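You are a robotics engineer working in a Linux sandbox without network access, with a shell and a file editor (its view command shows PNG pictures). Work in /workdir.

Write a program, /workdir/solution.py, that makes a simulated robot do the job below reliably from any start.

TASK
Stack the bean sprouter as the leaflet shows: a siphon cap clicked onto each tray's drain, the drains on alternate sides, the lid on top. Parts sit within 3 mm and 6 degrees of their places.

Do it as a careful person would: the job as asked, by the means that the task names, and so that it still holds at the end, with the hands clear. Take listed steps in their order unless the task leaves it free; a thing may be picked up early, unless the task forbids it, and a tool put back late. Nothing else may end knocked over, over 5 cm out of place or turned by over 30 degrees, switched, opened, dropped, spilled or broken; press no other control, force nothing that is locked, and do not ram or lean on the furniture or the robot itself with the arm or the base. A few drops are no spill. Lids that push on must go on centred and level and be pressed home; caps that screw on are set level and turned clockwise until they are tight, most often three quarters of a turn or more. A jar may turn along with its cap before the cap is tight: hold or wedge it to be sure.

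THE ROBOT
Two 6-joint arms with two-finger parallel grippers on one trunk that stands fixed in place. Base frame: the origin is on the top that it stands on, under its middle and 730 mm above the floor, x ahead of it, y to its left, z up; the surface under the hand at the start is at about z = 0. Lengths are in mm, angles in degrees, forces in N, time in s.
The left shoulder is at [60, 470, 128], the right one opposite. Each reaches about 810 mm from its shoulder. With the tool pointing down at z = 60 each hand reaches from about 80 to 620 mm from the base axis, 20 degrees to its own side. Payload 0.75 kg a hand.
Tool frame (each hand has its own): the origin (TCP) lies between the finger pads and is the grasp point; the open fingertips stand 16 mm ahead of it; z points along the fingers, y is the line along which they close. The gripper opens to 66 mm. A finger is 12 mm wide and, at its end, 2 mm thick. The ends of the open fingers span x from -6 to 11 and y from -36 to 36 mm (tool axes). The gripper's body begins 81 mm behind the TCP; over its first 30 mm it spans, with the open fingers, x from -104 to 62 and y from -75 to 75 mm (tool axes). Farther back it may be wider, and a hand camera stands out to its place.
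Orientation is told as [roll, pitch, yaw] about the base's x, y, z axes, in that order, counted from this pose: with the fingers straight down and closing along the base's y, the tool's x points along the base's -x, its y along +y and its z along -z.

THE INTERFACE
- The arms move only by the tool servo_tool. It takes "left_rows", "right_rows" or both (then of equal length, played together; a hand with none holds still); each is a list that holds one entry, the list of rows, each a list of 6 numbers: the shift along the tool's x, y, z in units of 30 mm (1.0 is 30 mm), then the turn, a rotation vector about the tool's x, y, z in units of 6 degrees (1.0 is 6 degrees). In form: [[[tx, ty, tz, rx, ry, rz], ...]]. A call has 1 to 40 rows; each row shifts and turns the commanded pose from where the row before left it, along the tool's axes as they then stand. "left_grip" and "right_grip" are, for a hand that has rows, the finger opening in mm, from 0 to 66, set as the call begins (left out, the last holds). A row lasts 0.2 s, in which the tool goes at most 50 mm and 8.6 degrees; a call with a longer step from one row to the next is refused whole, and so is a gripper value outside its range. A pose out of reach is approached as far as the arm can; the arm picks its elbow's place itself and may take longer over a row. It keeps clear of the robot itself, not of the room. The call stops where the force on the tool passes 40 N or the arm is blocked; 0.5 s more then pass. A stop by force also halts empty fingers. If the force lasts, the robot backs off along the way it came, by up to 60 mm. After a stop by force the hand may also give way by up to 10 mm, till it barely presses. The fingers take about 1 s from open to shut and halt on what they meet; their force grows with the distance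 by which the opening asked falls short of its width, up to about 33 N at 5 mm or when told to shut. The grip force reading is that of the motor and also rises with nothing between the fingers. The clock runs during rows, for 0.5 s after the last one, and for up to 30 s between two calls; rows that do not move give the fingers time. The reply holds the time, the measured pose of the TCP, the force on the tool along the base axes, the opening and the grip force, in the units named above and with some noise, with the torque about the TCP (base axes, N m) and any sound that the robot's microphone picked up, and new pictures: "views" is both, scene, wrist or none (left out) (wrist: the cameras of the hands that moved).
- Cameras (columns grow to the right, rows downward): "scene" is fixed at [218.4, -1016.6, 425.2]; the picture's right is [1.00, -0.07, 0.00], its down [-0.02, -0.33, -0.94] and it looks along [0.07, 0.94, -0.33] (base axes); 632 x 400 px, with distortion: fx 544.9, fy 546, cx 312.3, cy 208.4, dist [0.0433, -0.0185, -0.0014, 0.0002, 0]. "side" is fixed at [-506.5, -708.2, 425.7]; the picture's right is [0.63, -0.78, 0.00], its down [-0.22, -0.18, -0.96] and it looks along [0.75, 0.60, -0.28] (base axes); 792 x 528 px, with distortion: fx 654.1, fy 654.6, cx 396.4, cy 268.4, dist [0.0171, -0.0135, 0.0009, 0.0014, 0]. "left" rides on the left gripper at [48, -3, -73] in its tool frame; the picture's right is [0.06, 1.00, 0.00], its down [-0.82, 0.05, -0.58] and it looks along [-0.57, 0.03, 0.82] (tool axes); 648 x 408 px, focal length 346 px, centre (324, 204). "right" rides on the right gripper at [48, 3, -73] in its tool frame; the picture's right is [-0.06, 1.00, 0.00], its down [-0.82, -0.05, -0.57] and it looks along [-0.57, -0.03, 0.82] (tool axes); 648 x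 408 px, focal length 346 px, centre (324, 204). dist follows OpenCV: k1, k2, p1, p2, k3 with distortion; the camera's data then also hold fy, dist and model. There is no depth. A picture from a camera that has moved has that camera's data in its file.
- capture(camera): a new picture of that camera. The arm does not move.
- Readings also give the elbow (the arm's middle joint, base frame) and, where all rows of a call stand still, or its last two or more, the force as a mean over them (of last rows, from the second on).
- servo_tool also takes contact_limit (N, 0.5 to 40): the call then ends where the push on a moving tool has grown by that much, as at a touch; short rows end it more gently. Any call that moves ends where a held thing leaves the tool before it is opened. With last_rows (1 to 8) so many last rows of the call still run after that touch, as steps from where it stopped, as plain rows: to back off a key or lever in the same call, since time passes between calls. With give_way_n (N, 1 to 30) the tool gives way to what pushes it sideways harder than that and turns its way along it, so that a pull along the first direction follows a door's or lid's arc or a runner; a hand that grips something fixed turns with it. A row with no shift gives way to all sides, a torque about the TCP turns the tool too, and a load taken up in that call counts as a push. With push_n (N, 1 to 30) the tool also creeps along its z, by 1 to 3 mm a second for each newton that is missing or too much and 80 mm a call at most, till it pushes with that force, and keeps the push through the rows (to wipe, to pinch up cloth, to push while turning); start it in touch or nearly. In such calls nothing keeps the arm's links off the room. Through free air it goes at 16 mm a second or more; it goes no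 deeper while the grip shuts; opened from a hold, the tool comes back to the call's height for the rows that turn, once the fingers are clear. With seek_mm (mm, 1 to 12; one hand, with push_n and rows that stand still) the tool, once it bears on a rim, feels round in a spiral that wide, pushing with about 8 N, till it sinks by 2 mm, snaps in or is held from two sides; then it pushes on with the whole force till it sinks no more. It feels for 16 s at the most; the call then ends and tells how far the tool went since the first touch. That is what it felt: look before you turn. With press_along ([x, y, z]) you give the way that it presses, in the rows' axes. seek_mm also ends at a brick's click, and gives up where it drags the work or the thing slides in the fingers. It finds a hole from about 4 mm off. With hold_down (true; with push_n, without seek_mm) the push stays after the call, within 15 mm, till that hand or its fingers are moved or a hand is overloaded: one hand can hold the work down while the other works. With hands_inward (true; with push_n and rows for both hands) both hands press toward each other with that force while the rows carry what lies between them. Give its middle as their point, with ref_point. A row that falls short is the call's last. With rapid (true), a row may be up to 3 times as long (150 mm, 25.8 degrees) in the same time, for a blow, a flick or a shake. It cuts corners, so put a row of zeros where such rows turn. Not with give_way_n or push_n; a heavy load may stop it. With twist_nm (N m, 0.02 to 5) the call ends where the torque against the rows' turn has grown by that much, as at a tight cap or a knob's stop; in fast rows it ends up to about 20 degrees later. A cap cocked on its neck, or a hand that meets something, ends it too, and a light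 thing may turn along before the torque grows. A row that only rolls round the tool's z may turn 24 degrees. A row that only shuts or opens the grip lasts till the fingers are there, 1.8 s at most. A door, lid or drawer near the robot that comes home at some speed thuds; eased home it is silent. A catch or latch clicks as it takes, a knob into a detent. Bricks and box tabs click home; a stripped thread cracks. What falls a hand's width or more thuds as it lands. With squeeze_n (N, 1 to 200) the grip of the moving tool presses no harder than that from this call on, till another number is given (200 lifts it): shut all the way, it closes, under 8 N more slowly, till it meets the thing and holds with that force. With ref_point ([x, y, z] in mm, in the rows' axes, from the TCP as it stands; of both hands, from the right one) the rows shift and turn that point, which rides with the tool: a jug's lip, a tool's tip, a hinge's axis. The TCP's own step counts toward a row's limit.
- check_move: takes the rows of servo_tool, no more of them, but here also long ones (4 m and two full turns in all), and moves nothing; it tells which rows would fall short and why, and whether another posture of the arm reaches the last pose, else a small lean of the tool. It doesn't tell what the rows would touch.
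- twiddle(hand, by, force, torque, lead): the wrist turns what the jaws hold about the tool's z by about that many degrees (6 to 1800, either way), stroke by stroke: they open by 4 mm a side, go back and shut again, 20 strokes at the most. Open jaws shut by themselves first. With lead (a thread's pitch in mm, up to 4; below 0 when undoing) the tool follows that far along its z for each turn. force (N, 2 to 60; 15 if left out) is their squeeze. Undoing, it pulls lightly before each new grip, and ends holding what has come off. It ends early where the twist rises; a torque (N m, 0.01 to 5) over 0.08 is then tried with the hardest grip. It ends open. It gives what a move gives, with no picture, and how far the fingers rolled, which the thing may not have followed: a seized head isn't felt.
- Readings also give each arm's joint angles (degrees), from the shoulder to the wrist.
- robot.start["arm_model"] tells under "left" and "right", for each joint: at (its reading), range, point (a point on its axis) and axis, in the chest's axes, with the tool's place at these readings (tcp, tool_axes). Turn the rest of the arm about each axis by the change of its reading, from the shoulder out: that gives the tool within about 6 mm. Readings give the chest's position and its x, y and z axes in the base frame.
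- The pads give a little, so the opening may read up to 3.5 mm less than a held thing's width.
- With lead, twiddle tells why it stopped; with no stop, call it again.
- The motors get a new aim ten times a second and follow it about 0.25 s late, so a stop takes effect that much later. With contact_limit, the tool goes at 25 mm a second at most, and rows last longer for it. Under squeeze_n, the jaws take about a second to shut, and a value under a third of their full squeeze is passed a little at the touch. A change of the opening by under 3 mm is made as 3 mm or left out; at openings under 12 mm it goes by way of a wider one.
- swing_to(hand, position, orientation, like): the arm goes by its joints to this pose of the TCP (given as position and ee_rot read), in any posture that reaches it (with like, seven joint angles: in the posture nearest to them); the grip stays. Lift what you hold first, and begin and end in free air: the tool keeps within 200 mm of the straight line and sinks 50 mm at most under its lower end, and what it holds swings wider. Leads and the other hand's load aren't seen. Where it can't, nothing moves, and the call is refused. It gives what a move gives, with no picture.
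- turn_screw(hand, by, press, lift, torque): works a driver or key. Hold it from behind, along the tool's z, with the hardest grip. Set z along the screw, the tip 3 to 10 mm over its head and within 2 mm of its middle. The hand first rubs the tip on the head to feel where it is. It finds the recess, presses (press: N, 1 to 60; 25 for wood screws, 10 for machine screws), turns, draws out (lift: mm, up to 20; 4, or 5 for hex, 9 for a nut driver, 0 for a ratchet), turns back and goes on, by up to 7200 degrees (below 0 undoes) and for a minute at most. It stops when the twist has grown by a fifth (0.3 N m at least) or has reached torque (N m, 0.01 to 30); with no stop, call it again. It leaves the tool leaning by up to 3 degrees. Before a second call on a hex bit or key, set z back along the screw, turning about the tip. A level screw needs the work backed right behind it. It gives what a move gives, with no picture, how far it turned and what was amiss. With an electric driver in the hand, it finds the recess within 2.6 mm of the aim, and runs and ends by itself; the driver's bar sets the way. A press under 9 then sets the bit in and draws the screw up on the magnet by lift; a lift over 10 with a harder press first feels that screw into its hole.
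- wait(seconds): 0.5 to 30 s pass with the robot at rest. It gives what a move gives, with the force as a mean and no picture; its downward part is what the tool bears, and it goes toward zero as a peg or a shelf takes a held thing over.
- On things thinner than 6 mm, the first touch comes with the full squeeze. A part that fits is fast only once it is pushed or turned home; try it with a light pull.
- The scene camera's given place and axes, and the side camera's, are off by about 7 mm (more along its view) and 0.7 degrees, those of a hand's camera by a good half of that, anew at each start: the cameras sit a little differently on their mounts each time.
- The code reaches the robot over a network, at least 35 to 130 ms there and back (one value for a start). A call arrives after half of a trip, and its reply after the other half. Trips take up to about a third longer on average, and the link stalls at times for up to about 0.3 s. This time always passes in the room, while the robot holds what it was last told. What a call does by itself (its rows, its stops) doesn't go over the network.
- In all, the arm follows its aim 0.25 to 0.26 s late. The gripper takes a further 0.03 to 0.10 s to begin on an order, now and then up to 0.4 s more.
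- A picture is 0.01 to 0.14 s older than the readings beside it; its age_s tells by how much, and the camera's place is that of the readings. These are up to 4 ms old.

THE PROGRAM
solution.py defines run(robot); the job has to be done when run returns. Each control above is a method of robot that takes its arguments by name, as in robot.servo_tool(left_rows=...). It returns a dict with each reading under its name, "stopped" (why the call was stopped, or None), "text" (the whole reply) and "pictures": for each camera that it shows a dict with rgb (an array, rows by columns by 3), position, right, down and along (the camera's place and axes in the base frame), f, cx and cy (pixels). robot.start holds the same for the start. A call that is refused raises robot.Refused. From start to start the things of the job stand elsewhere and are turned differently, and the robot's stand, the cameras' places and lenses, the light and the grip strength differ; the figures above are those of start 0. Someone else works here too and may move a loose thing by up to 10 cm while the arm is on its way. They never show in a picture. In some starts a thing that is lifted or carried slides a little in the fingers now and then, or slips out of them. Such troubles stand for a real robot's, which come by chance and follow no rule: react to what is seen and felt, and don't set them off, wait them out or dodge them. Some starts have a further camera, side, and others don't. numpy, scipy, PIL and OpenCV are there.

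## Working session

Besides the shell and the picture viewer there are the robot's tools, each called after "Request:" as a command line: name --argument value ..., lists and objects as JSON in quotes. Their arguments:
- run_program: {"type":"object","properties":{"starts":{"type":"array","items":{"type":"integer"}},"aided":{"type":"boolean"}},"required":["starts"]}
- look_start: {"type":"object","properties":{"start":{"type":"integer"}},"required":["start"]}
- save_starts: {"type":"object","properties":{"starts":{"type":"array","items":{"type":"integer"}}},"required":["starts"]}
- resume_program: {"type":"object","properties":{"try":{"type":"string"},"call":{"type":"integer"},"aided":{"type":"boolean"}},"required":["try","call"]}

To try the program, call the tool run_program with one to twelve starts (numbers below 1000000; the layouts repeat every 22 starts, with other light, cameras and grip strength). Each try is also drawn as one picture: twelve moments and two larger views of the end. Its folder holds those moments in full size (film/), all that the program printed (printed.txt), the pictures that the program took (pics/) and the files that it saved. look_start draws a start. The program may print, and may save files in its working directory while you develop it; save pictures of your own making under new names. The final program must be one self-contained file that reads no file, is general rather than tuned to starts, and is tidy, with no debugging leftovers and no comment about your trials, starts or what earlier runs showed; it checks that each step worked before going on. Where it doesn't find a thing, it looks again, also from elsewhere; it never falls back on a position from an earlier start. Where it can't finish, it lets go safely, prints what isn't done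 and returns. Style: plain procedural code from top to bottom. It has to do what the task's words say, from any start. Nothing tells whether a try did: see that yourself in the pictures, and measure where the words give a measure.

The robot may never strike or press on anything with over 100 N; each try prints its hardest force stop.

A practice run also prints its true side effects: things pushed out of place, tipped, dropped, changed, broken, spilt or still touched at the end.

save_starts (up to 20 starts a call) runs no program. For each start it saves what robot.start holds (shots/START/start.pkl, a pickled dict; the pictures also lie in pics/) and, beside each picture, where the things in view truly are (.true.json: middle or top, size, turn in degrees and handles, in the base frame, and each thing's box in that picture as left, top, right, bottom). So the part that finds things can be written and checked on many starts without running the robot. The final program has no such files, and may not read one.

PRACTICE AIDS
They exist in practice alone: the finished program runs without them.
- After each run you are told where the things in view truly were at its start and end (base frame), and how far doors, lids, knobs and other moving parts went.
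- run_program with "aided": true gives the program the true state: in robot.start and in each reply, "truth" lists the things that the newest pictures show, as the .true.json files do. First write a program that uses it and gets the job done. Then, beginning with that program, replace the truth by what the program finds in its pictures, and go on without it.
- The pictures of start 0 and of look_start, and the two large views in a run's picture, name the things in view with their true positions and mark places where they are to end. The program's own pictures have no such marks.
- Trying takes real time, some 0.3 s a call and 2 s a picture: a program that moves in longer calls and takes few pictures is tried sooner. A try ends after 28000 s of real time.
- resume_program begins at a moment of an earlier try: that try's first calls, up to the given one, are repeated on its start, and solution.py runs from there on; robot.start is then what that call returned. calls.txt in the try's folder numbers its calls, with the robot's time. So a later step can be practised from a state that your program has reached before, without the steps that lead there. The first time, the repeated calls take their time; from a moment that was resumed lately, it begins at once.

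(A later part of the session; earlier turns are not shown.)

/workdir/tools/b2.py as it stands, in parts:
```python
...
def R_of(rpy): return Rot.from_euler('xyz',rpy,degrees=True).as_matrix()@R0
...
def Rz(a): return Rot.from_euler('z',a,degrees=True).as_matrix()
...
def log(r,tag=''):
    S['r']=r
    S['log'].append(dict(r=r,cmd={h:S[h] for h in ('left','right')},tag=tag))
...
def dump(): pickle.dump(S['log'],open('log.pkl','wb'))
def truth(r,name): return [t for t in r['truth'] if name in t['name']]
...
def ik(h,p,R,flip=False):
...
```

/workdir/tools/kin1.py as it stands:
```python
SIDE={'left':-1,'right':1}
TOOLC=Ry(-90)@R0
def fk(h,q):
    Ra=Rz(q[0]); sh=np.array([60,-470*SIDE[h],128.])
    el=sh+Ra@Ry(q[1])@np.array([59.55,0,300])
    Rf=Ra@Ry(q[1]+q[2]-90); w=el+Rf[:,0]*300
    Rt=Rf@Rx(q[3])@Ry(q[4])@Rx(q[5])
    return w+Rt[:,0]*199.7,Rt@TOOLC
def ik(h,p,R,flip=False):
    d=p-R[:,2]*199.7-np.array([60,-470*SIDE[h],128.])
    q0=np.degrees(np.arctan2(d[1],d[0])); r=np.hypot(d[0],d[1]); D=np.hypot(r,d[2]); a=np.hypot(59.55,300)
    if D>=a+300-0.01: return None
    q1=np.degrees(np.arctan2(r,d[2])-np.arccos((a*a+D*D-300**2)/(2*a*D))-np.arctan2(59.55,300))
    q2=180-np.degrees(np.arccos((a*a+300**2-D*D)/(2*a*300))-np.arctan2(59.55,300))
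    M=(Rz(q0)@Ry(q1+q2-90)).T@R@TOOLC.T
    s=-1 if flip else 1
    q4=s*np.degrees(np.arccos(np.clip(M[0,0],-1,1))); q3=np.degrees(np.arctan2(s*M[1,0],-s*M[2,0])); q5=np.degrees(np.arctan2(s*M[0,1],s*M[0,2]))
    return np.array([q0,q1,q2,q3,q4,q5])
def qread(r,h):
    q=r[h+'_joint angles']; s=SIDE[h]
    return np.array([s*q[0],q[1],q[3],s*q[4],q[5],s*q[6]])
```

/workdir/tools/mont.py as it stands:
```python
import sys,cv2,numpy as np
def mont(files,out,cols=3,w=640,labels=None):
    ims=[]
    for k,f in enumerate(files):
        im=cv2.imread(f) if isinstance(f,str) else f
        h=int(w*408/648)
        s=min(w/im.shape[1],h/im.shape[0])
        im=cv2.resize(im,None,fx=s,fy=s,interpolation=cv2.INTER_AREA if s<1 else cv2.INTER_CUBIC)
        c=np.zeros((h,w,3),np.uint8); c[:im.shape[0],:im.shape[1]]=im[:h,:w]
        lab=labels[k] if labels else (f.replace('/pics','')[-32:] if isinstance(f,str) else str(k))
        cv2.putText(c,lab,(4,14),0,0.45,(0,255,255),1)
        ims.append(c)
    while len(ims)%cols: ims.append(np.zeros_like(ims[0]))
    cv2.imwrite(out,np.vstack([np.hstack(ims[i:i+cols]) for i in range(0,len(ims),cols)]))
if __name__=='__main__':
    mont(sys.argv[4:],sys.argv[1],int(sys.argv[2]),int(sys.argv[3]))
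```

Request:
run_program --starts '[0,3,7,9]' --aided true

```text
start 0: the program ran to its end; ended at 360 s after 68 calls; force stops 0; side effects: none; picture: runs/006_start0/film.png
truly, at the start (base frame, mm): sprouter drip dish middle [234.0, 12.0, 23.0], turned -96.0 degrees; green sprouting tray middle [270.0, 222.0, 23.0], turned 108.0 degrees; yellow sprouting tray middle [278.0, 425.0, 23.0], turned 146.0 degrees; orange sprouting tray middle [323.0, -176.0, 23.0], turned 4.0 degrees; vented sprouter lid middle [461.0, -394.0, 15.0], turned -126.0 degrees; siphon cap middle [161.0, -363.0, 9.0], turned 109.0 degrees; siphon cap middle [156.0, -197.0, 9.0], turned -35.0 degrees; siphon cap middle [143.0, -295.0, 9.0], turned 27.0 degrees; peg rack middle [278.0, -278.0, 9.0], turned -90.0 degrees; leaflet middle [525.0, -16.0, 133.0], turned -92.0 degrees
truly, at the end (base frame, mm): sprouter drip dish middle [234.0, 12.0, 23.0], turned -96.0 degrees; green sprouting tray middle [270.0, 222.0, 23.0], turned 108.0 degrees; yellow sprouting tray middle [278.0, 425.0, 23.0], turned 146.0 degrees; orange sprouting tray middle [323.0, -176.0, 23.0], turned 4.0 degrees; vented sprouter lid middle [461.0, -394.0, 15.0], turned -126.0 degrees; siphon cap middle [161.0, -363.0, 9.0], turned 109.0 degrees; siphon cap middle [156.0, -197.0, 9.0], turned -35.0 degrees; siphon cap middle [143.0, -295.0, 9.0], turned 27.0 degrees; red plug middle [245.0, -670.0, 8.0], turned -90.0 degrees; peg rack middle [278.0, -278.0, 9.0], turned -90.0 degrees; red lead middle [124.0, -710.0, 3.0]; red plug middle [245.0, -750.0, 8.0], turned -90.0 degrees

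start 3: the program ran to its end; ended at 376 s after 67 calls; force stops 0; side effects: none; picture: runs/006_start3/film.png
truly, at the start (base frame, mm): sprouter drip dish middle [296.0, 5.0, 23.0], turned -71.0 degrees; green sprouting tray middle [296.0, 185.0, 23.0], turned -5.0 degrees; yellow sprouting tray middle [294.0, 372.0, 23.0], turned -156.0 degrees; orange sprouting tray middle [239.0, -182.0, 23.0], turned 1.0 degrees; vented sprouter lid middle [364.0, -416.0, 15.0], turned 157.0 degrees; siphon cap middle [186.0, -297.0, 9.0], turned -163.0 degrees; siphon cap middle [382.0, -168.0, 9.0], turned -153.0 degrees; siphon cap middle [190.0, -375.0, 9.0], turned 62.0 degrees; peg rack middle [278.0, -278.0, 9.0], turned -90.0 degrees; leaflet middle [543.0, -4.0, 133.0], turned -94.0 degrees
truly, at the end (base frame, mm): sprouter drip dish middle [296.0, 5.0, 23.0], turned -71.0 degrees; green sprouting tray middle [296.0, 185.0, 23.0], turned -5.0 degrees; yellow sprouting tray middle [294.0, 372.0, 23.0], turned -156.0 degrees; orange sprouting tray middle [239.0, -182.0, 23.0], turned 1.0 degrees; vented sprouter lid middle [364.0, -416.0, 15.0], turned 157.0 degrees; siphon cap middle [186.0, -297.0, 9.0], turned -163.0 degrees; siphon cap middle [382.0, -168.0, 9.0], turned -153.0 degrees; siphon cap middle [190.0, -375.0, 9.0], turned 62.0 degrees; red plug middle [245.0, -670.0, 8.0], turned -90.0 degrees; peg rack middle [278.0, -278.0, 9.0], turned -90.0 degrees; red lead middle [124.0, -710.0, 3.0]; red plug middle [245.0, -750.0, 8.0], turned -90.0 degrees

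start 7: the program ran to its end; ended at 454 s after 80 calls; force stops 0; side effects: none; picture: runs/006_start7/film.png
truly, at the start (base frame, mm): sprouter drip dish middle [293.0, -3.0, 23.0], turned -92.0 degrees; green sprouting tray middle [225.0, 171.0, 23.0], turned 0.0 degrees; yellow sprouting tray middle [240.0, 325.0, 23.0], turned -180.0 degrees; orange sprouting tray middle [281.0, -165.0, 23.0], turned 1.0 degrees; vented sprouter lid middle [429.0, -440.0, 15.0], turned -173.0 degrees; siphon cap middle [141.0, -92.0, 9.0], turned 49.0 degrees; siphon cap middle [164.0, -7.0, 9.0], turned -59.0 degrees; siphon cap middle [366.0, -309.0, 9.0], turned 171.0 degrees; peg rack middle [278.0, -278.0, 9.0], turned -90.0 degrees; leaflet middle [506.0, 38.0, 133.0], turned -81.0 degrees
truly, at the end (base frame, mm): sprouter drip dish middle [293.0, -3.0, 23.0], turned -92.0 degrees; green sprouting tray middle [225.0, 171.0, 23.0], turned 0.0 degrees; yellow sprouting tray middle [240.0, 325.0, 23.0], turned -180.0 degrees; orange sprouting tray middle [281.0, -165.0, 23.0], turned 1.0 degrees; vented sprouter lid middle [429.0, -440.0, 15.0], turned -173.0 degrees; siphon cap middle [141.0, -92.0, 9.0], turned 49.0 degrees; siphon cap middle [164.0, -7.0, 9.0], turned -59.0 degrees; siphon cap middle [366.0, -309.0, 9.0], turned 171.0 degrees; peg rack middle [278.0, -278.0, 9.0], turned -90.0 degrees; red plug middle [245.0, -670.0, 8.0], turned -90.0 degrees; red lead middle [124.0, -710.0, 3.0]; red plug middle [245.0, -750.0, 8.0], turned -90.0 degrees
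stopped in row 13 (left hand): the arm was blocked (upper arm on something outside); the commanded pose is now the measured one

start 9: the program ran to its end; ended at 396 s after 74 calls; force stops 0; side effects: none; picture: runs/006_start9/film.png
truly, at the start (base frame, mm): sprouter drip dish middle [267.0, -23.0, 23.0], turned 7.0 degrees; green sprouting tray middle [327.0, 175.0, 23.0], turned 108.0 degrees; yellow sprouting tray middle [253.0, 388.0, 23.0], turned -28.0 degrees; orange sprouting tray middle [259.0, -180.0, 23.0], turned -1.0 degrees; vented sprouter lid middle [297.0, -446.0, 15.0], turned 119.0 degrees; siphon cap middle [179.0, -373.0, 9.0], turned -170.0 degrees; siphon cap middle [384.0, -218.0, 9.0], turned -85.0 degrees; siphon cap middle [400.0, -281.0, 9.0], turned 115.0 degrees; leaflet middle [547.0, -21.0, 133.0], turned -97.0 degrees; peg rack middle [278.0, -278.0, 9.0], turned -90.0 degrees
truly, at the end (base frame, mm): sprouter drip dish middle [267.0, -23.0, 23.0], turned 7.0 degrees; green sprouting tray middle [327.0, 175.0, 23.0], turned 108.0 degrees; yellow sprouting tray middle [253.0, 388.0, 23.0], turned -28.0 degrees; orange sprouting tray middle [259.0, -180.0, 23.0], turned -1.0 degrees; vented sprouter lid middle [297.0, -446.0, 15.0], turned 119.0 degrees; siphon cap middle [179.0, -373.0, 9.0], turned -170.0 degrees; siphon cap middle [384.0, -218.0, 9.0], turned -85.0 degrees; siphon cap middle [400.0, -281.0, 9.0], turned 115.0 degrees; red plug middle [245.0, -670.0, 8.0], turned -90.0 degrees; peg rack middle [278.0, -278.0, 9.0], turned -90.0 degrees; red lead middle [124.0, -710.0, 3.0]; red plug middle [245.0, -750.0, 8.0], turned -90.0 degrees
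```

```bash
cd /workdir; ls runs
```

```text
002_start1
004_start0
005_start0
006_start0
006_start3
006_start7
006_start9
```

```bash
cd /workdir; python3 - <<'E'
import sys; sys.path.insert(0,'tools')
from b2 import *
L=pickle.load(open('runs/006_start7/log.pkl','rb'))
for i,e in enumerate(L):
    r=e['r']
    if r['stopped']: 
        for k in (i-1,i): print(k,L[k]['r']['left_joint angles'],L[k]['r']['left_elbow'],L[k]['r']['left_position'],L[k]['r']['clock'], ik('left',*L[k]['cmd']['left']).round(1))
# friction
for st in (0,3):
  L=pickle.load(open(f'runs/006_start{st}/log.pkl','rb'))
  for h in ('left','right'):
    prev=None;A=[]
    for e in L:
        r=e['r']; qc=ik(h,*e['cmd'][h]); qm=ik(h,np.array(r[h+'_position']),R_of(r[h+'_ee_rot']))
        if e['tag']=='cal' and h in r['pictures']:
            A.append(np.r_[qm,qm-qc,np.sign(qc-prev)])
        prev=qc
    A=np.array(A); print(st,h)
    for j in range(6):
        X=np.c_[np.ones(len(A)),A[:,12+j]]; c,*_=np.linalg.lstsq(X,A[:,6+j],rcond=None); print('  j',j,c.round(2),(A[:,6+j]-X@c).std().round(2))
print(A[:12,6:].round(2))
E
```

```text
30 [49.8, 8.3, 0.0, 86.1, 1.3, 88.0, -133.8] [126.1, 392.0, 415.9] [309.8, 166.9, 193.7] 251.2 [-50.    9.1  85.4  -1.3  87.9 133.7]
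31 [62.8, -33.9, 0.0, 130.9, -4.9, 77.0, 69.5] [6.1, 575.0, 410.1] [166.4, 299.1, 175.4] 262.9 [-65.8 -42.2 137.5   6.7  75.2 -99.2]
0 left
  j 0 [0.24 0.12] 0.38
  j 1 [-0.12 -0.64] 0.31
  j 2 [ 0.37 -0.4 ] 0.42
  j 3 [-0.08 -0.08] 0.52
  j 4 [-0.26 -0.12] 0.28
  j 5 [ 0.35 -0.38] 0.5
0 right
  j 0 [-0.16 -0.08] 0.19
  j 1 [ 0.24 -0.61] 0.38
  j 2 [-0.04 -0.16] 0.53
  j 3 [-0.08 -0.19] 0.34
  j 4 [ 0.11 -0.13] 0.41
  j 5 [-0.18 -0.14] 0.35
3 left
  j 0 [0.21 0.11] 0.36
  j 1 [-0.36 -0.91] 0.34
  j 2 [ 0.75 -0.56] 0.41
  j 3 [-0.1  -0.11] 0.51
  j 4 [-0.2  -0.31] 0.34
  j 5 [ 0.19 -0.3 ] 0.55
3 right
  j 0 [ 0.21 -0.13] 0.23
  j 1 [ 0.61 -0.48] 0.78
  j 2 [-0.46  0.11] 1.32
  j 3 [-0.36 -0.14] 0.22
  j 4 [ 0.2  -0.36] 0.66
  j 5 [ 0.27 -0.21] 0.26
[[-0.08 -0.7   0.32 -0.23  0.27  0.42  1.    1.   -1.    1.   -1.   -1.  ]
 [ 0.01 -0.79  0.44 -0.24 -0.36  0.21  1.    1.   -1.   -1.    1.    1.  ]
 [-0.04  1.45 -2.65 -0.76  1.45  0.05  1.    1.   -1.    1.   -1.    1.  ]
 [ 0.31  1.49 -0.39 -0.19 -0.48  0.69 -1.   -1.    1.    1.    1.   -1.  ]
 [-0.07  0.2  -0.5  -0.02  0.32  0.52  1.    1.    1.   -1.   -1.   -1.  ]
 [ 0.38  0.03 -0.25 -0.72  0.4   0.19 -1.    1.   -1.    1.   -1.   -1.  ]
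 [ 0.53  0.69 -0.05 -0.64 -0.41 -0.1  -1.   -1.    1.    1.    1.    1.  ]
 [ 0.16 -0.63  0.4  -0.36 -0.08  0.56  1.    1.   -1.   -1.    1.   -1.  ]
 [ 0.08  0.41 -1.11 -0.91  0.81  0.    1.    1.   -1.    1.    1.    1.  ]
 [ 0.92  0.53 -0.38 -0.46  0.29  1.15  1.   -1.    1.   -1.   -1.   -1.  ]
 [ 0.26 -0.54  0.36 -0.29 -0.52 -0.09 -1.    1.   -1.    1.    1.    1.  ]
 [-0.26  3.09 -6.31 -0.09  3.26  0.14  1.    1.   -1.   -1.   -1.   -1.  ]]
```

```bash
cd /workdir; python3 tools/mont.py tmp/a.png 6 324 shots/{0,1,2,3,4,5,6,7,8,9,10,11,12,13,14,15,16,17,18,19,20}/pics/000_right.png shots/{1,2,3,7,8,10,13,15,18}/pics/000_left.png
```

```text
(no output)
```

View /workdir/tmp/a.png

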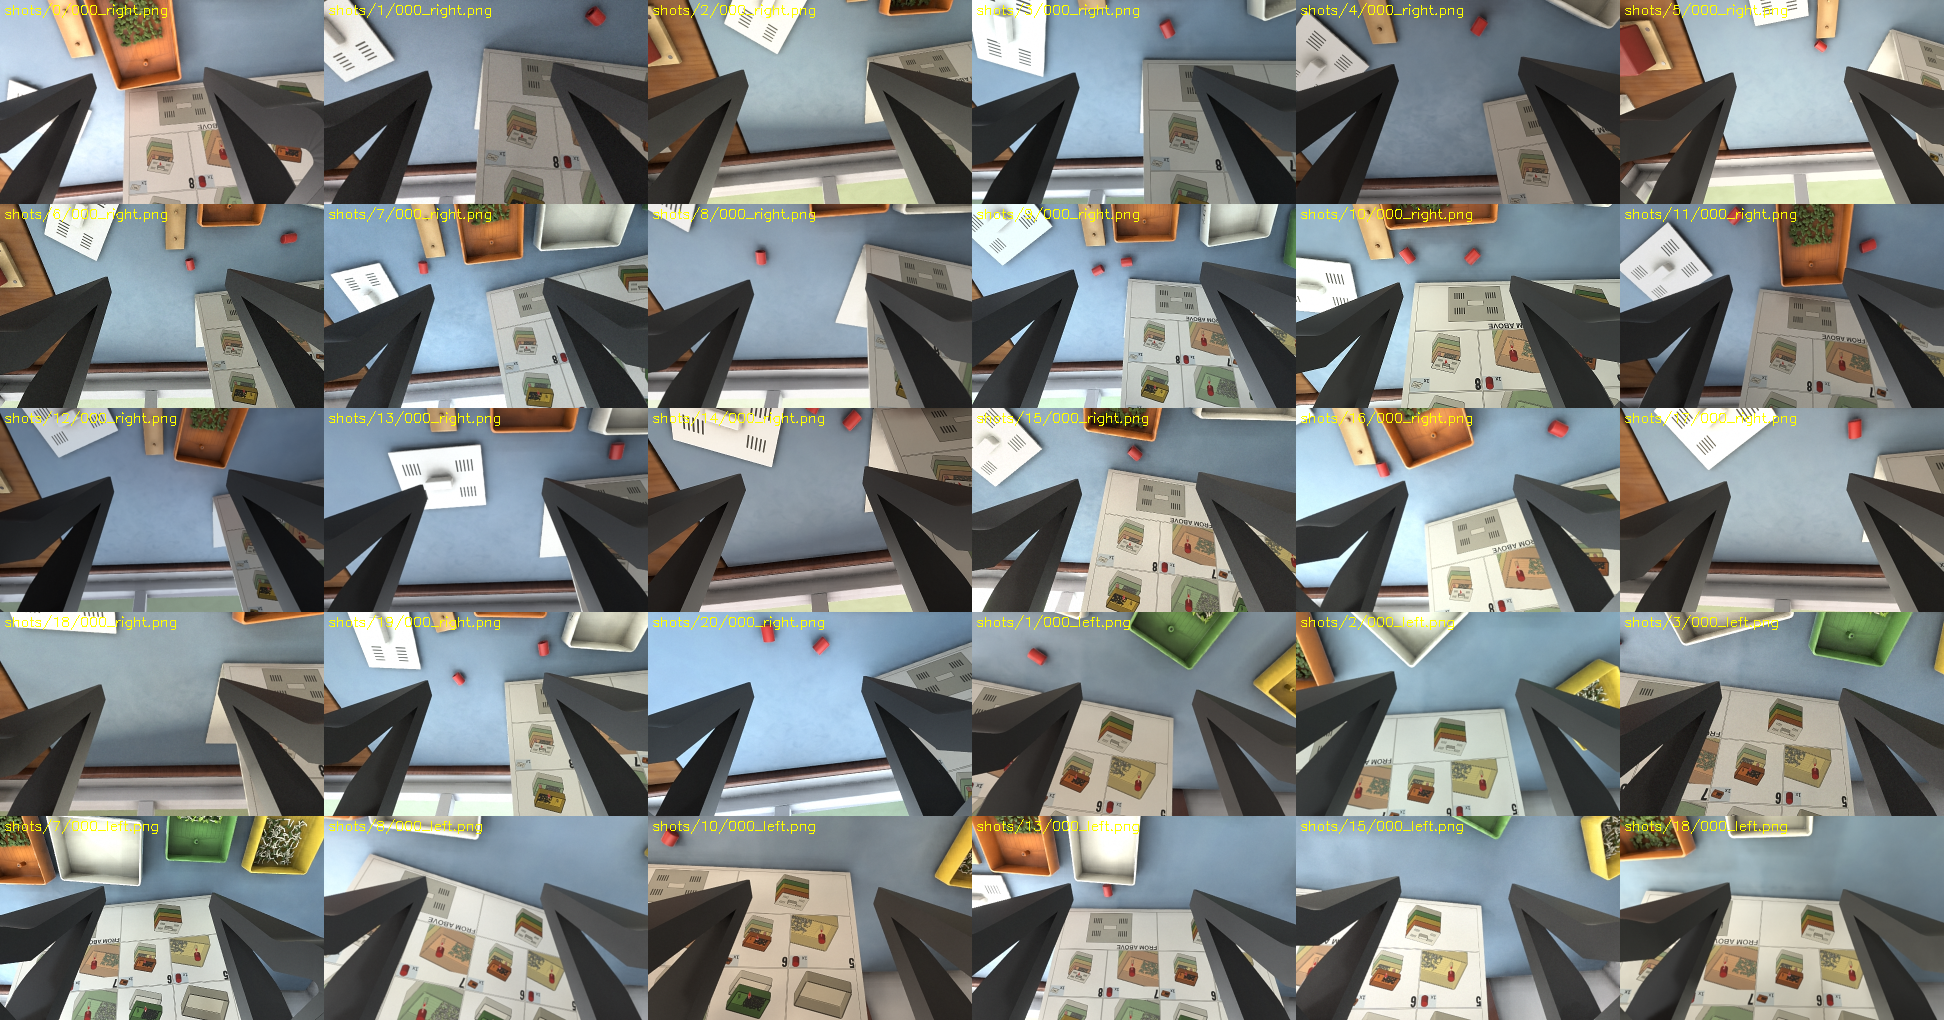

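```bash
cd /workdir
cat > tools/v0.py <<'E'
from b2 import *
def rrect(a,b,r,z,n=4):
    P=[]
    for k,(sx,sy) in enumerate(((1,1),(-1,1),(-1,-1),(1,-1))):
        t=np.radians(90*k+np.linspace(0,90,n)); P.append(np.c_[sx*(a-r)+r*np.cos(t),sy*(b-r)+r*np.sin(t),np.full(n,z)])
    return np.vstack(P)
def tray_pts(a=75,b=55,top=46,bev=0.6,r=5):
    return np.vstack([rrect(a-bev,b-bev,r-bev,top),rrect(a,b,r,top-bev),rrect(a,b,r,6+bev),rrect(a-bev,b-bev,r-bev,6),rrect(a-3.4,b-3.4,.5,0,2)])
TRAY=tray_pts()
def camT(pic):
    T=np.eye(4); R=np.c_[pic['right'],pic['down'],pic['along']]; u,_,v=np.linalg.svd(R); T[:3,:3]=u@v; T[:3,3]=pic['position']; return T
def mk(p,R):
    T=np.eye(4); T[:3,:3]=R; T[:3,3]=p; return T
def inv(T): return mk(-T[:3,:3].T@T[:3,3],T[:3,:3].T)
def tf(T,P): return P@T[:3,:3].T+T[:3,3]
def exp6(x): return mk(x[:3],Rot.from_rotvec(np.radians(x[3:])).as_matrix())
def log6(T): return np.r_[T[:3,3],np.degrees(Rot.from_matrix(T[:3,:3]).as_rotvec())]
def proj(K,P): return P[...,:2]/P[...,2:]*K[0]+K[1:]
def Kof(pic): return np.array([pic['f'],pic['cx'],pic['cy']])
def hull_samples(K,T,P,step=5):
    uv=proj(K,tf(T,P)); idx=cv2.convexHull(uv.astype(np.float32),returnPoints=False)[:,0]
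    a=idx;b=np.roll(idx,-1); d=uv[b]-uv[a]; L=np.linalg.norm(d,axis=1); cum=np.r_[0,np.cumsum(L)]
    s=np.arange(0,cum[-1],step); k=np.searchsorted(cum,s,side='right')-1; t=(s-cum[k])/L[k]
    z=tf(T,P)[:,2]; t=t*z[a[k]]/(t*z[a[k]]+(1-t)*z[b[k]])
    X=P[a[k]]*(1-t[:,None])+P[b[k]]*t[:,None]
    n=np.c_[d[k,1],-d[k,0]]/L[k,None]; u=proj(K,tf(T,X))
    n*=np.sign(((u-uv.mean(0))*n).sum(1))[:,None]
    return X,u,n
def sample(img,u,n,offs):
    m=(u[:,None,:]+n[:,None,:]*offs[None,:,None]-0.5).astype(np.float32)
    return cv2.remap(img,m[...,0],m[...,1],cv2.INTER_LINEAR,borderMode=cv2.BORDER_REPLICATE)
E
python3 - <<'E'
import sys; sys.path.insert(0,'tools')
from v0 import *
import json,glob
for st in (0,3,7,9):
  L=pickle.load(open(f'runs/006_start{st}/log.pkl','rb'))
  print(st,[(h,L[0]['r']['pictures'][h]['f'],L[0]['r']['pictures'][h]['rgb'].shape) for h in ('left','right')])
print([(p['f'],p['cx'],p['cy'],p['rgb'].shape[1]) for i in range(22) for p in [pickle.load(open(f'shots/{i}/start.pkl','rb'))['pictures']['left']]])
for h in ('left','right'):
  A=[]
  for i in range(22):
    r=pickle.load(open(f'shots/{i}/start.pkl','rb')); T=inv(mk(r[h+'_position'],R_of(r[h+'_ee_rot'])))@camT(r['pictures'][h]); A.append(log6(T))
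  print(h,np.mean(A,0).round(2),np.std(A,0).round(2)); print(exp6(np.mean(A,0)).round(4))
E
python3 tools/mont.py tmp/a.png 4 486 $(ls runs/006_start{0,3,7,9}/pics/*t.png | awk 'NR%18==5')
```

```text
0 [('left', 345.5, (408, 648, 3)), ('right', 345.5, (408, 648, 3))]
3 [('left', 345.5, (408, 648, 3)), ('right', 345.5, (408, 648, 3))]
7 [('left', 345.5, (408, 648, 3)), ('right', 345.5, (408, 648, 3))]
9 [('left', 345.5, (408, 648, 3)), ('right', 345.5, (408, 648, 3))]
[(345.5, 324.0, 204.0, 648), (345.5, 324.0, 204.0, 648), (345.5, 324.0, 204.0, 648), (345.5, 324.0, 204.0, 648), (345.5, 324.0, 204.0, 648), (345.5, 324.0, 204.0, 648), (345.5, 324.0, 204.0, 648), (345.5, 324.0, 204.0, 648), (345.5, 324.0, 204.0, 648), (345.5, 324.0, 204.0, 648), (345.5, 324.0, 204.0, 648), (345.5, 324.0, 204.0, 648), (345.5, 324.0, 204.0, 648), (345.5, 324.0, 204.0, 648), (345.5, 324.0, 204.0, 648), (345.5, 324.0, 204.0, 648), (345.5, 324.0, 204.0, 648), (345.5, 324.0, 204.0, 648), (345.5, 324.0, 204.0, 648), (345.5, 324.0, 204.0, 648), (345.5, 324.0, 204.0, 648), (345.5, 324.0, 204.0, 648)]
left [ 47.76  -2.74 -73.16 -28.1  -26.44  83.63] [0.4  0.31 0.28 0.08 0.05 0.05]
[[ 5.99000e-02 -8.16600e-01 -5.74100e-01  4.77556e+01]
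 [ 9.98200e-01  4.88000e-02  3.47000e-02 -2.74130e+00]
 [-3.00000e-04 -5.75200e-01  8.18000e-01 -7.31609e+01]
 [ 0.00000e+00  0.00000e+00  0.00000e+00  1.00000e+00]]
right [ 47.66   2.97 -72.84 -26.89 -28.52  90.21] [0.46 0.62 0.14 0.08 0.07 0.06]
[[-5.98000e-02 -8.16600e-01 -5.74100e-01  4.76623e+01]
 [ 9.98200e-01 -4.91000e-02 -3.41000e-02  2.97280e+00]
 [-3.00000e-04 -5.75100e-01  8.18100e-01 -7.28370e+01]
 [ 0.00000e+00  0.00000e+00  0.00000e+00  1.00000e+00]]
```

View /workdir/tmp/a.png

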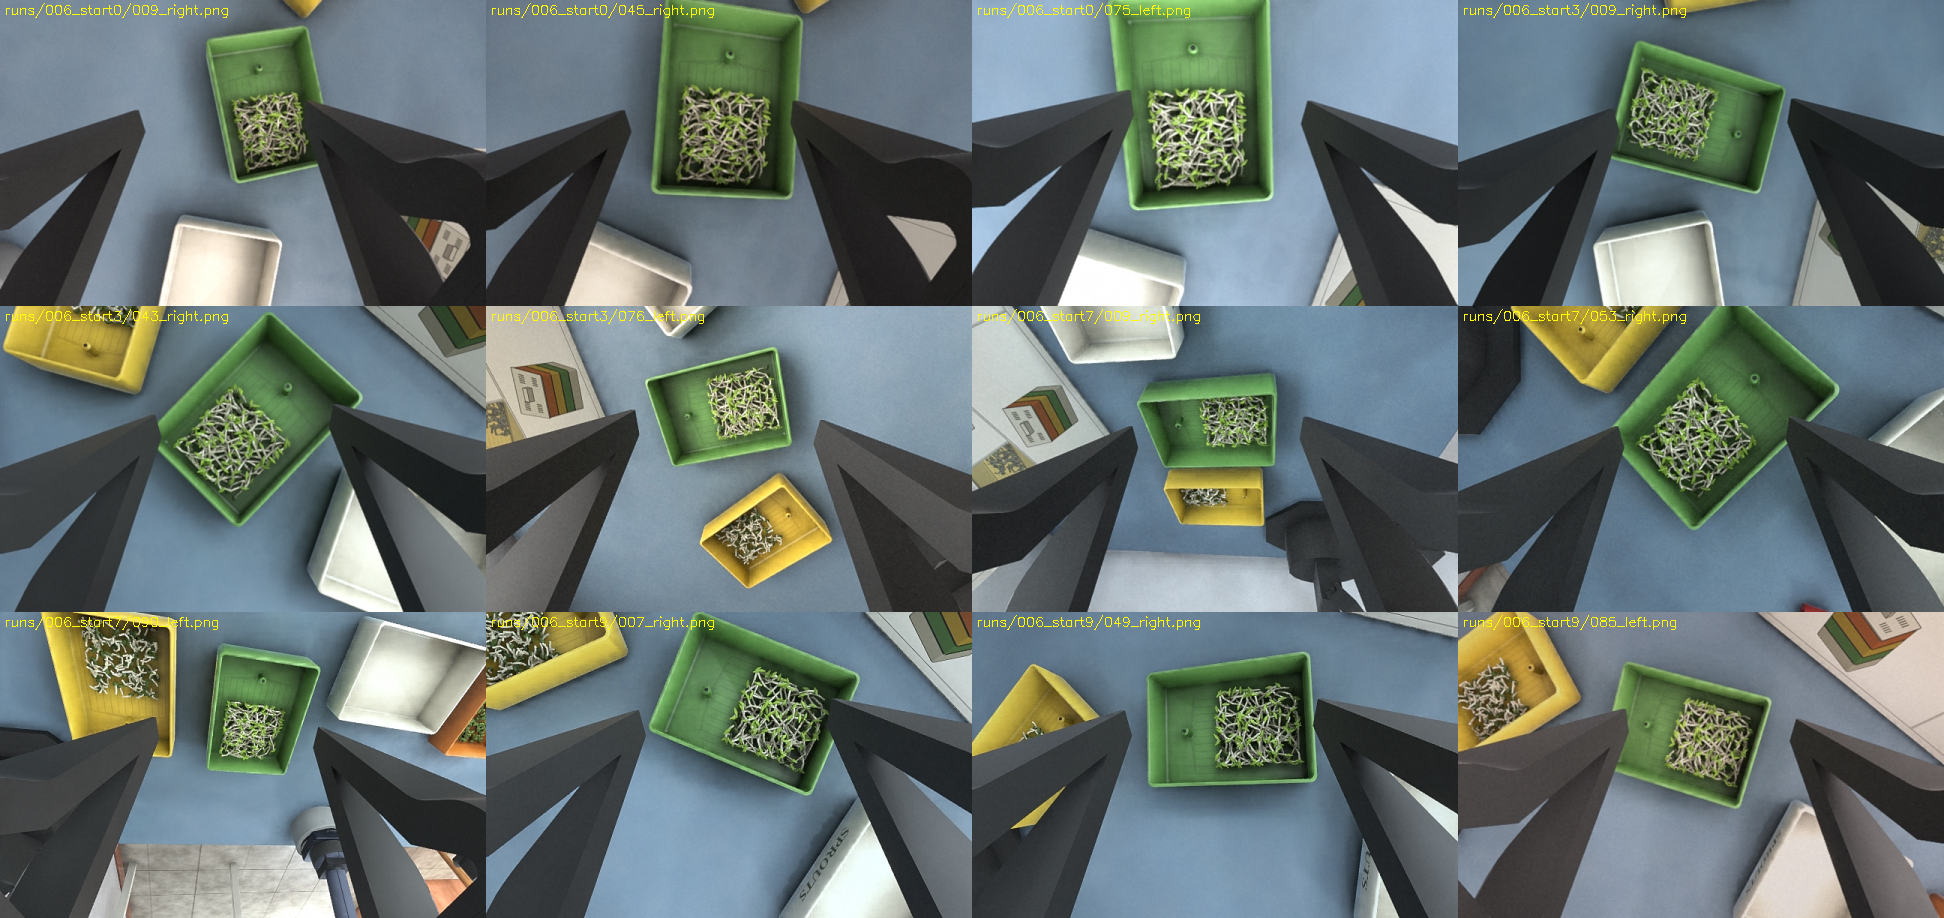

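```bash
cd /workdir; cat > tools/v1.py <<'E'
from v0 import *
TABLE=np.array([104.,127,153])
def table_gain(rgbs):
    px=np.vstack([im[::4,::4].reshape(-1,3) for im in rgbs]).astype(np.float32)
    px=px[(px.min(1)>45)&(px.max(1)<245)]
    uv=np.log(px[:,[0,2]]/px[:,1:2])
    uv=uv[uv[:,1]-uv[:,0]>0.0]
    H,ex,ey=np.histogram2d(uv[:,0],uv[:,1],bins=60,range=[[-.6,.3],[-.3,.6]])
    H=cv2.GaussianBlur(H,(0,0),1.5); i,j=np.unravel_index(H.argmax(),H.shape); c=np.array([ex[i],ey[j]])+.0075
    c=np.median(uv[np.linalg.norm(uv-c,axis=1)<.07],0)
    return (np.array([TABLE[0]/TABLE[1]/np.exp(c[0]),1,TABLE[2]/TABLE[1]/np.exp(c[1])])).astype(np.float32)
HUES={'green':(75,145,.25),'yellow':(38,66,.38),'orange':(12,34,.42)}
def masks(img):
    hsv=cv2.cvtColor(cv2.GaussianBlur(img,(0,0),.8)/255,cv2.COLOR_RGB2HSV); H,Sa,V=cv2.split(hsv)
    return {k:((H>a)&(H<b)&(Sa>s)&(V>.1)) for k,(a,b,s) in HUES.items()}
def finger_mask(imgs):
    A=np.array([im.max(2) for im in imgs]); m=(np.percentile(A,60,axis=0)<105)&(A.std(0)<32); m[:110]=0
    m=cv2.morphologyEx(m.astype(np.uint8),cv2.MORPH_OPEN,np.ones((5,5))); return cv2.dilate(m,np.ones((13,13)))>0
def solve6(K,T,X,u,n,T0,sig,scale,iters=4,sp=1.0):
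    for it in range(iters):
        Pc=tf(T,X); r=((proj(K,Pc)-u)*n).sum(1)
        g=np.c_[n,-(n*Pc[:,:2]).sum(1)/Pc[:,2]]*K[0]/Pc[:,2:]; go=g@T[:3,:3]
        J=np.c_[go,np.radians(np.cross(X,go))]
        w=1/(1+(r/scale)**2)**2/sp**2; e=log6(inv(T0)@T)
        H=J.T@(J*w[:,None]); d=-np.linalg.solve(H+np.diag(1/sig**2),J.T@(w*r)+e/sig**2); T=T@exp6(d)
    return T,r,H
def fit(img,K,T,P,m,hide,sig=np.array([20,20,15,5,5,8.]),ranges=(45,25,12,6)):
    T0=T.copy(); h,w=m.shape; mf=m.astype(np.float32); hf=hide.astype(np.float32)
    for rg in ranges:
        X,u,n=hull_samples(K,T,P,6); offs=np.arange(-rg-4,rg+5.)
        p=sample(mf,u,n,offs); c=np.cumsum(p,1); sc=(c[:,4:-4]-c[:,:-8])-(c[:,8:]-c[:,4:-4]); o=offs[4:-4]+.5
        k=(sc-np.abs(o)/rg).argmax(1); e=u+n*o[k,None]
        ok=(sc[np.arange(len(k)),k]>2.8)&(e[:,0]>3)&(e[:,0]<w-3)&(e[:,1]>3)&(e[:,1]<h-3)&(sample(hf,e,n,np.array([0.]))[:,0]==0)
        if ok.sum()<20: return None
        T,r,H=solve6(K,T,X[ok],e[ok],n[ok],T0,sig,rg/2.5,sp=rg/2.5)
    for rg in (3,2,2):
        X,u,n=hull_samples(K,T,P,3); offs=np.arange(-rg-3,rg+3.01,.5)
        p=sample(img,u,n,offs); d=p[:,:4].mean(1)-p[:,-4:].mean(1); d/=np.linalg.norm(d,axis=1,keepdims=True)+1e-6
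        s=(p*d[:,None]).sum(2); g=s[:,:-4]+s[:,1:-3]-s[:,3:-1]-s[:,4:]; o=offs[2:-2]
        k=g[:,3:-3].argmax(1)+3; i=np.arange(len(k)); a,b,c=g[i,k-1],g[i,k],g[i,k+1]
        e=u+n*(o[k]+.5*np.clip(.5*(a-c)/np.minimum(a-2*b+c,-1e-6),-1,1))[:,None]
        mm=sample(mf,e,n,np.array([-3.,3]))
        ok=(b>20)&(b>=a)&(b>=c)&(mm[:,0]>.5)&(mm[:,1]<.5)&(e[:,0]>3)&(e[:,0]<w-3)&(e[:,1]>3)&(e[:,1]<h-3)&(sample(hf,e,n,np.array([0.]))[:,0]==0)
        if ok.sum()<20: return None
        T,r,H=solve6(K,T,X[ok],e[ok],n[ok],T0,sig,rg/2)
    return dict(T=T,X=X[ok],e=e[ok],n=n[ok],r=r,H=H,frac=(np.abs(r)<1).sum()/len(X))
E
cat > tools/cal_extract.py <<'E'
import sys; sys.path.insert(0,'tools')
from v1 import *
from mont import mont
out={};vis=[]
for st in (0,3,7,9):
  L=pickle.load(open(f'runs/006_start{st}/log.pkl','rb'))
  for h in ('left','right'):
    E=[(i,e) for i,e in enumerate(L) if e['tag']=='cal' and h in e['r']['pictures']]
    ims=[e['r']['pictures'][h]['rgb'] for i,e in E]; g=table_gain(ims); hide=finger_mask(ims); V=[]
    for i,e in E:
        r=e['r']; pic=r['pictures'][h]; img=pic['rgb'].astype(np.float32)*g; M=masks(img); K=Kof(pic); C=camT(pic); obs={}; im=np.clip(img,0,255).astype(np.uint8)[...,::-1].copy()
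        im[hide]//=2
        for name in M:
            t=truth(r,name)[0]; To=mk(t['centre'][:2]+[0],Rz(t['yaw'])); T=inv(C)@To
            u=proj(K,T[:3,3])
            if T[2,3]<50 or not(0<u[0]<648 and 0<u[1]<408): continue
            f=fit(img,K,T,TRAY,M[name],hide)
            if f and f['frac']>.3:
                obs[name]=f; f['To']=To
                for q,rr in zip(f['e'],f['r']): cv2.circle(im,tuple(q.astype(int)),1,(255,255,255) if abs(rr)<.7 else (0,0,255),-1)
        V.append(dict(i=i,obs=obs,q=ik(h,np.array(r[h+'_position']),R_of(r[h+'_ee_rot'])),qc=ik(h,*e['cmd'][h]),qp=ik(h,*L[i-1]['cmd'][h]),C=C,tool=mk(r[h+'_position'],R_of(r[h+'_ee_rot'])),F=r[h+'_contact_force'],M=r[h+'_wrist_torque']))
        vis.append(im)
    out[st,h]=V
    A=[(log6(inv(v['C'])@f['To']@inv(f['T'])),np.median(np.abs(f['r']))) for v in V for f in v['obs'].values() if f['frac']>.55]
    print(st,h,g.round(2),len(A),np.mean([a[0] for a in A],0).round(1),np.std([a[0] for a in A],0).round(1),np.mean([a[1] for a in A]).round(2))
pickle.dump(out,open('tmp/cal.pkl','wb')); mont(vis[3::23][:9],'tmp/a.png',3,648)
E
time python3 tools/cal_extract.py
```

```text
0 left [0.96 1.   1.06] 24 [ 0.3  2.2 -4.1 -0.2  0.3  0.4] [8.1 6.5 5.2 2.  2.3 0.9] 0.18
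0 right [0.91 1.   1.09] 19 [ 10.7   1.4 -12.9   0.6  -2.1   2.4] [9.3 7.4 5.4 2.4 2.6 1.4] 0.16
3 left [0.94 1.   1.11] 25 [-2.  -6.6  0.5 -0.5  1.5 -1.4] [6.  5.3 2.2 1.3 1.2 0.5] 0.18
3 right [1.   1.   1.06] 26 [ 3.8  0.5 -1.6 -0.5 -1.6 -0.3] [11.8 12.1  5.6  2.6  2.2  1.2] 0.17
7 left [1.   1.   1.06] 28 [  3.4   1.9 -14.8   1.   -0.2   0. ] [4.8 5.8 2.6 1.8 1.5 0.7] 0.17
7 right [1.02 1.   1.04] 27 [ 2.3 -1.4 -9.8  0.3 -1.4  2. ] [3.6 7.5 5.5 3.2 1.8 1. ] 0.17
9 left [0.88 1.   1.1 ] 23 [-1.3  0.6 -7.8  0.2  0.3  0.7] [ 8.7 11.7  4.2  3.5  2.2  1.2] 0.18
9 right [1.   1.   1.05] 18 [ 0.3  3.2  4.8  0.  -0.1 -1. ] [5.4 7.4 1.8 1.6 0.9 0.5] 0.23
real	0m6.691s
user	0m6.562s
sys	0m0.368s
```

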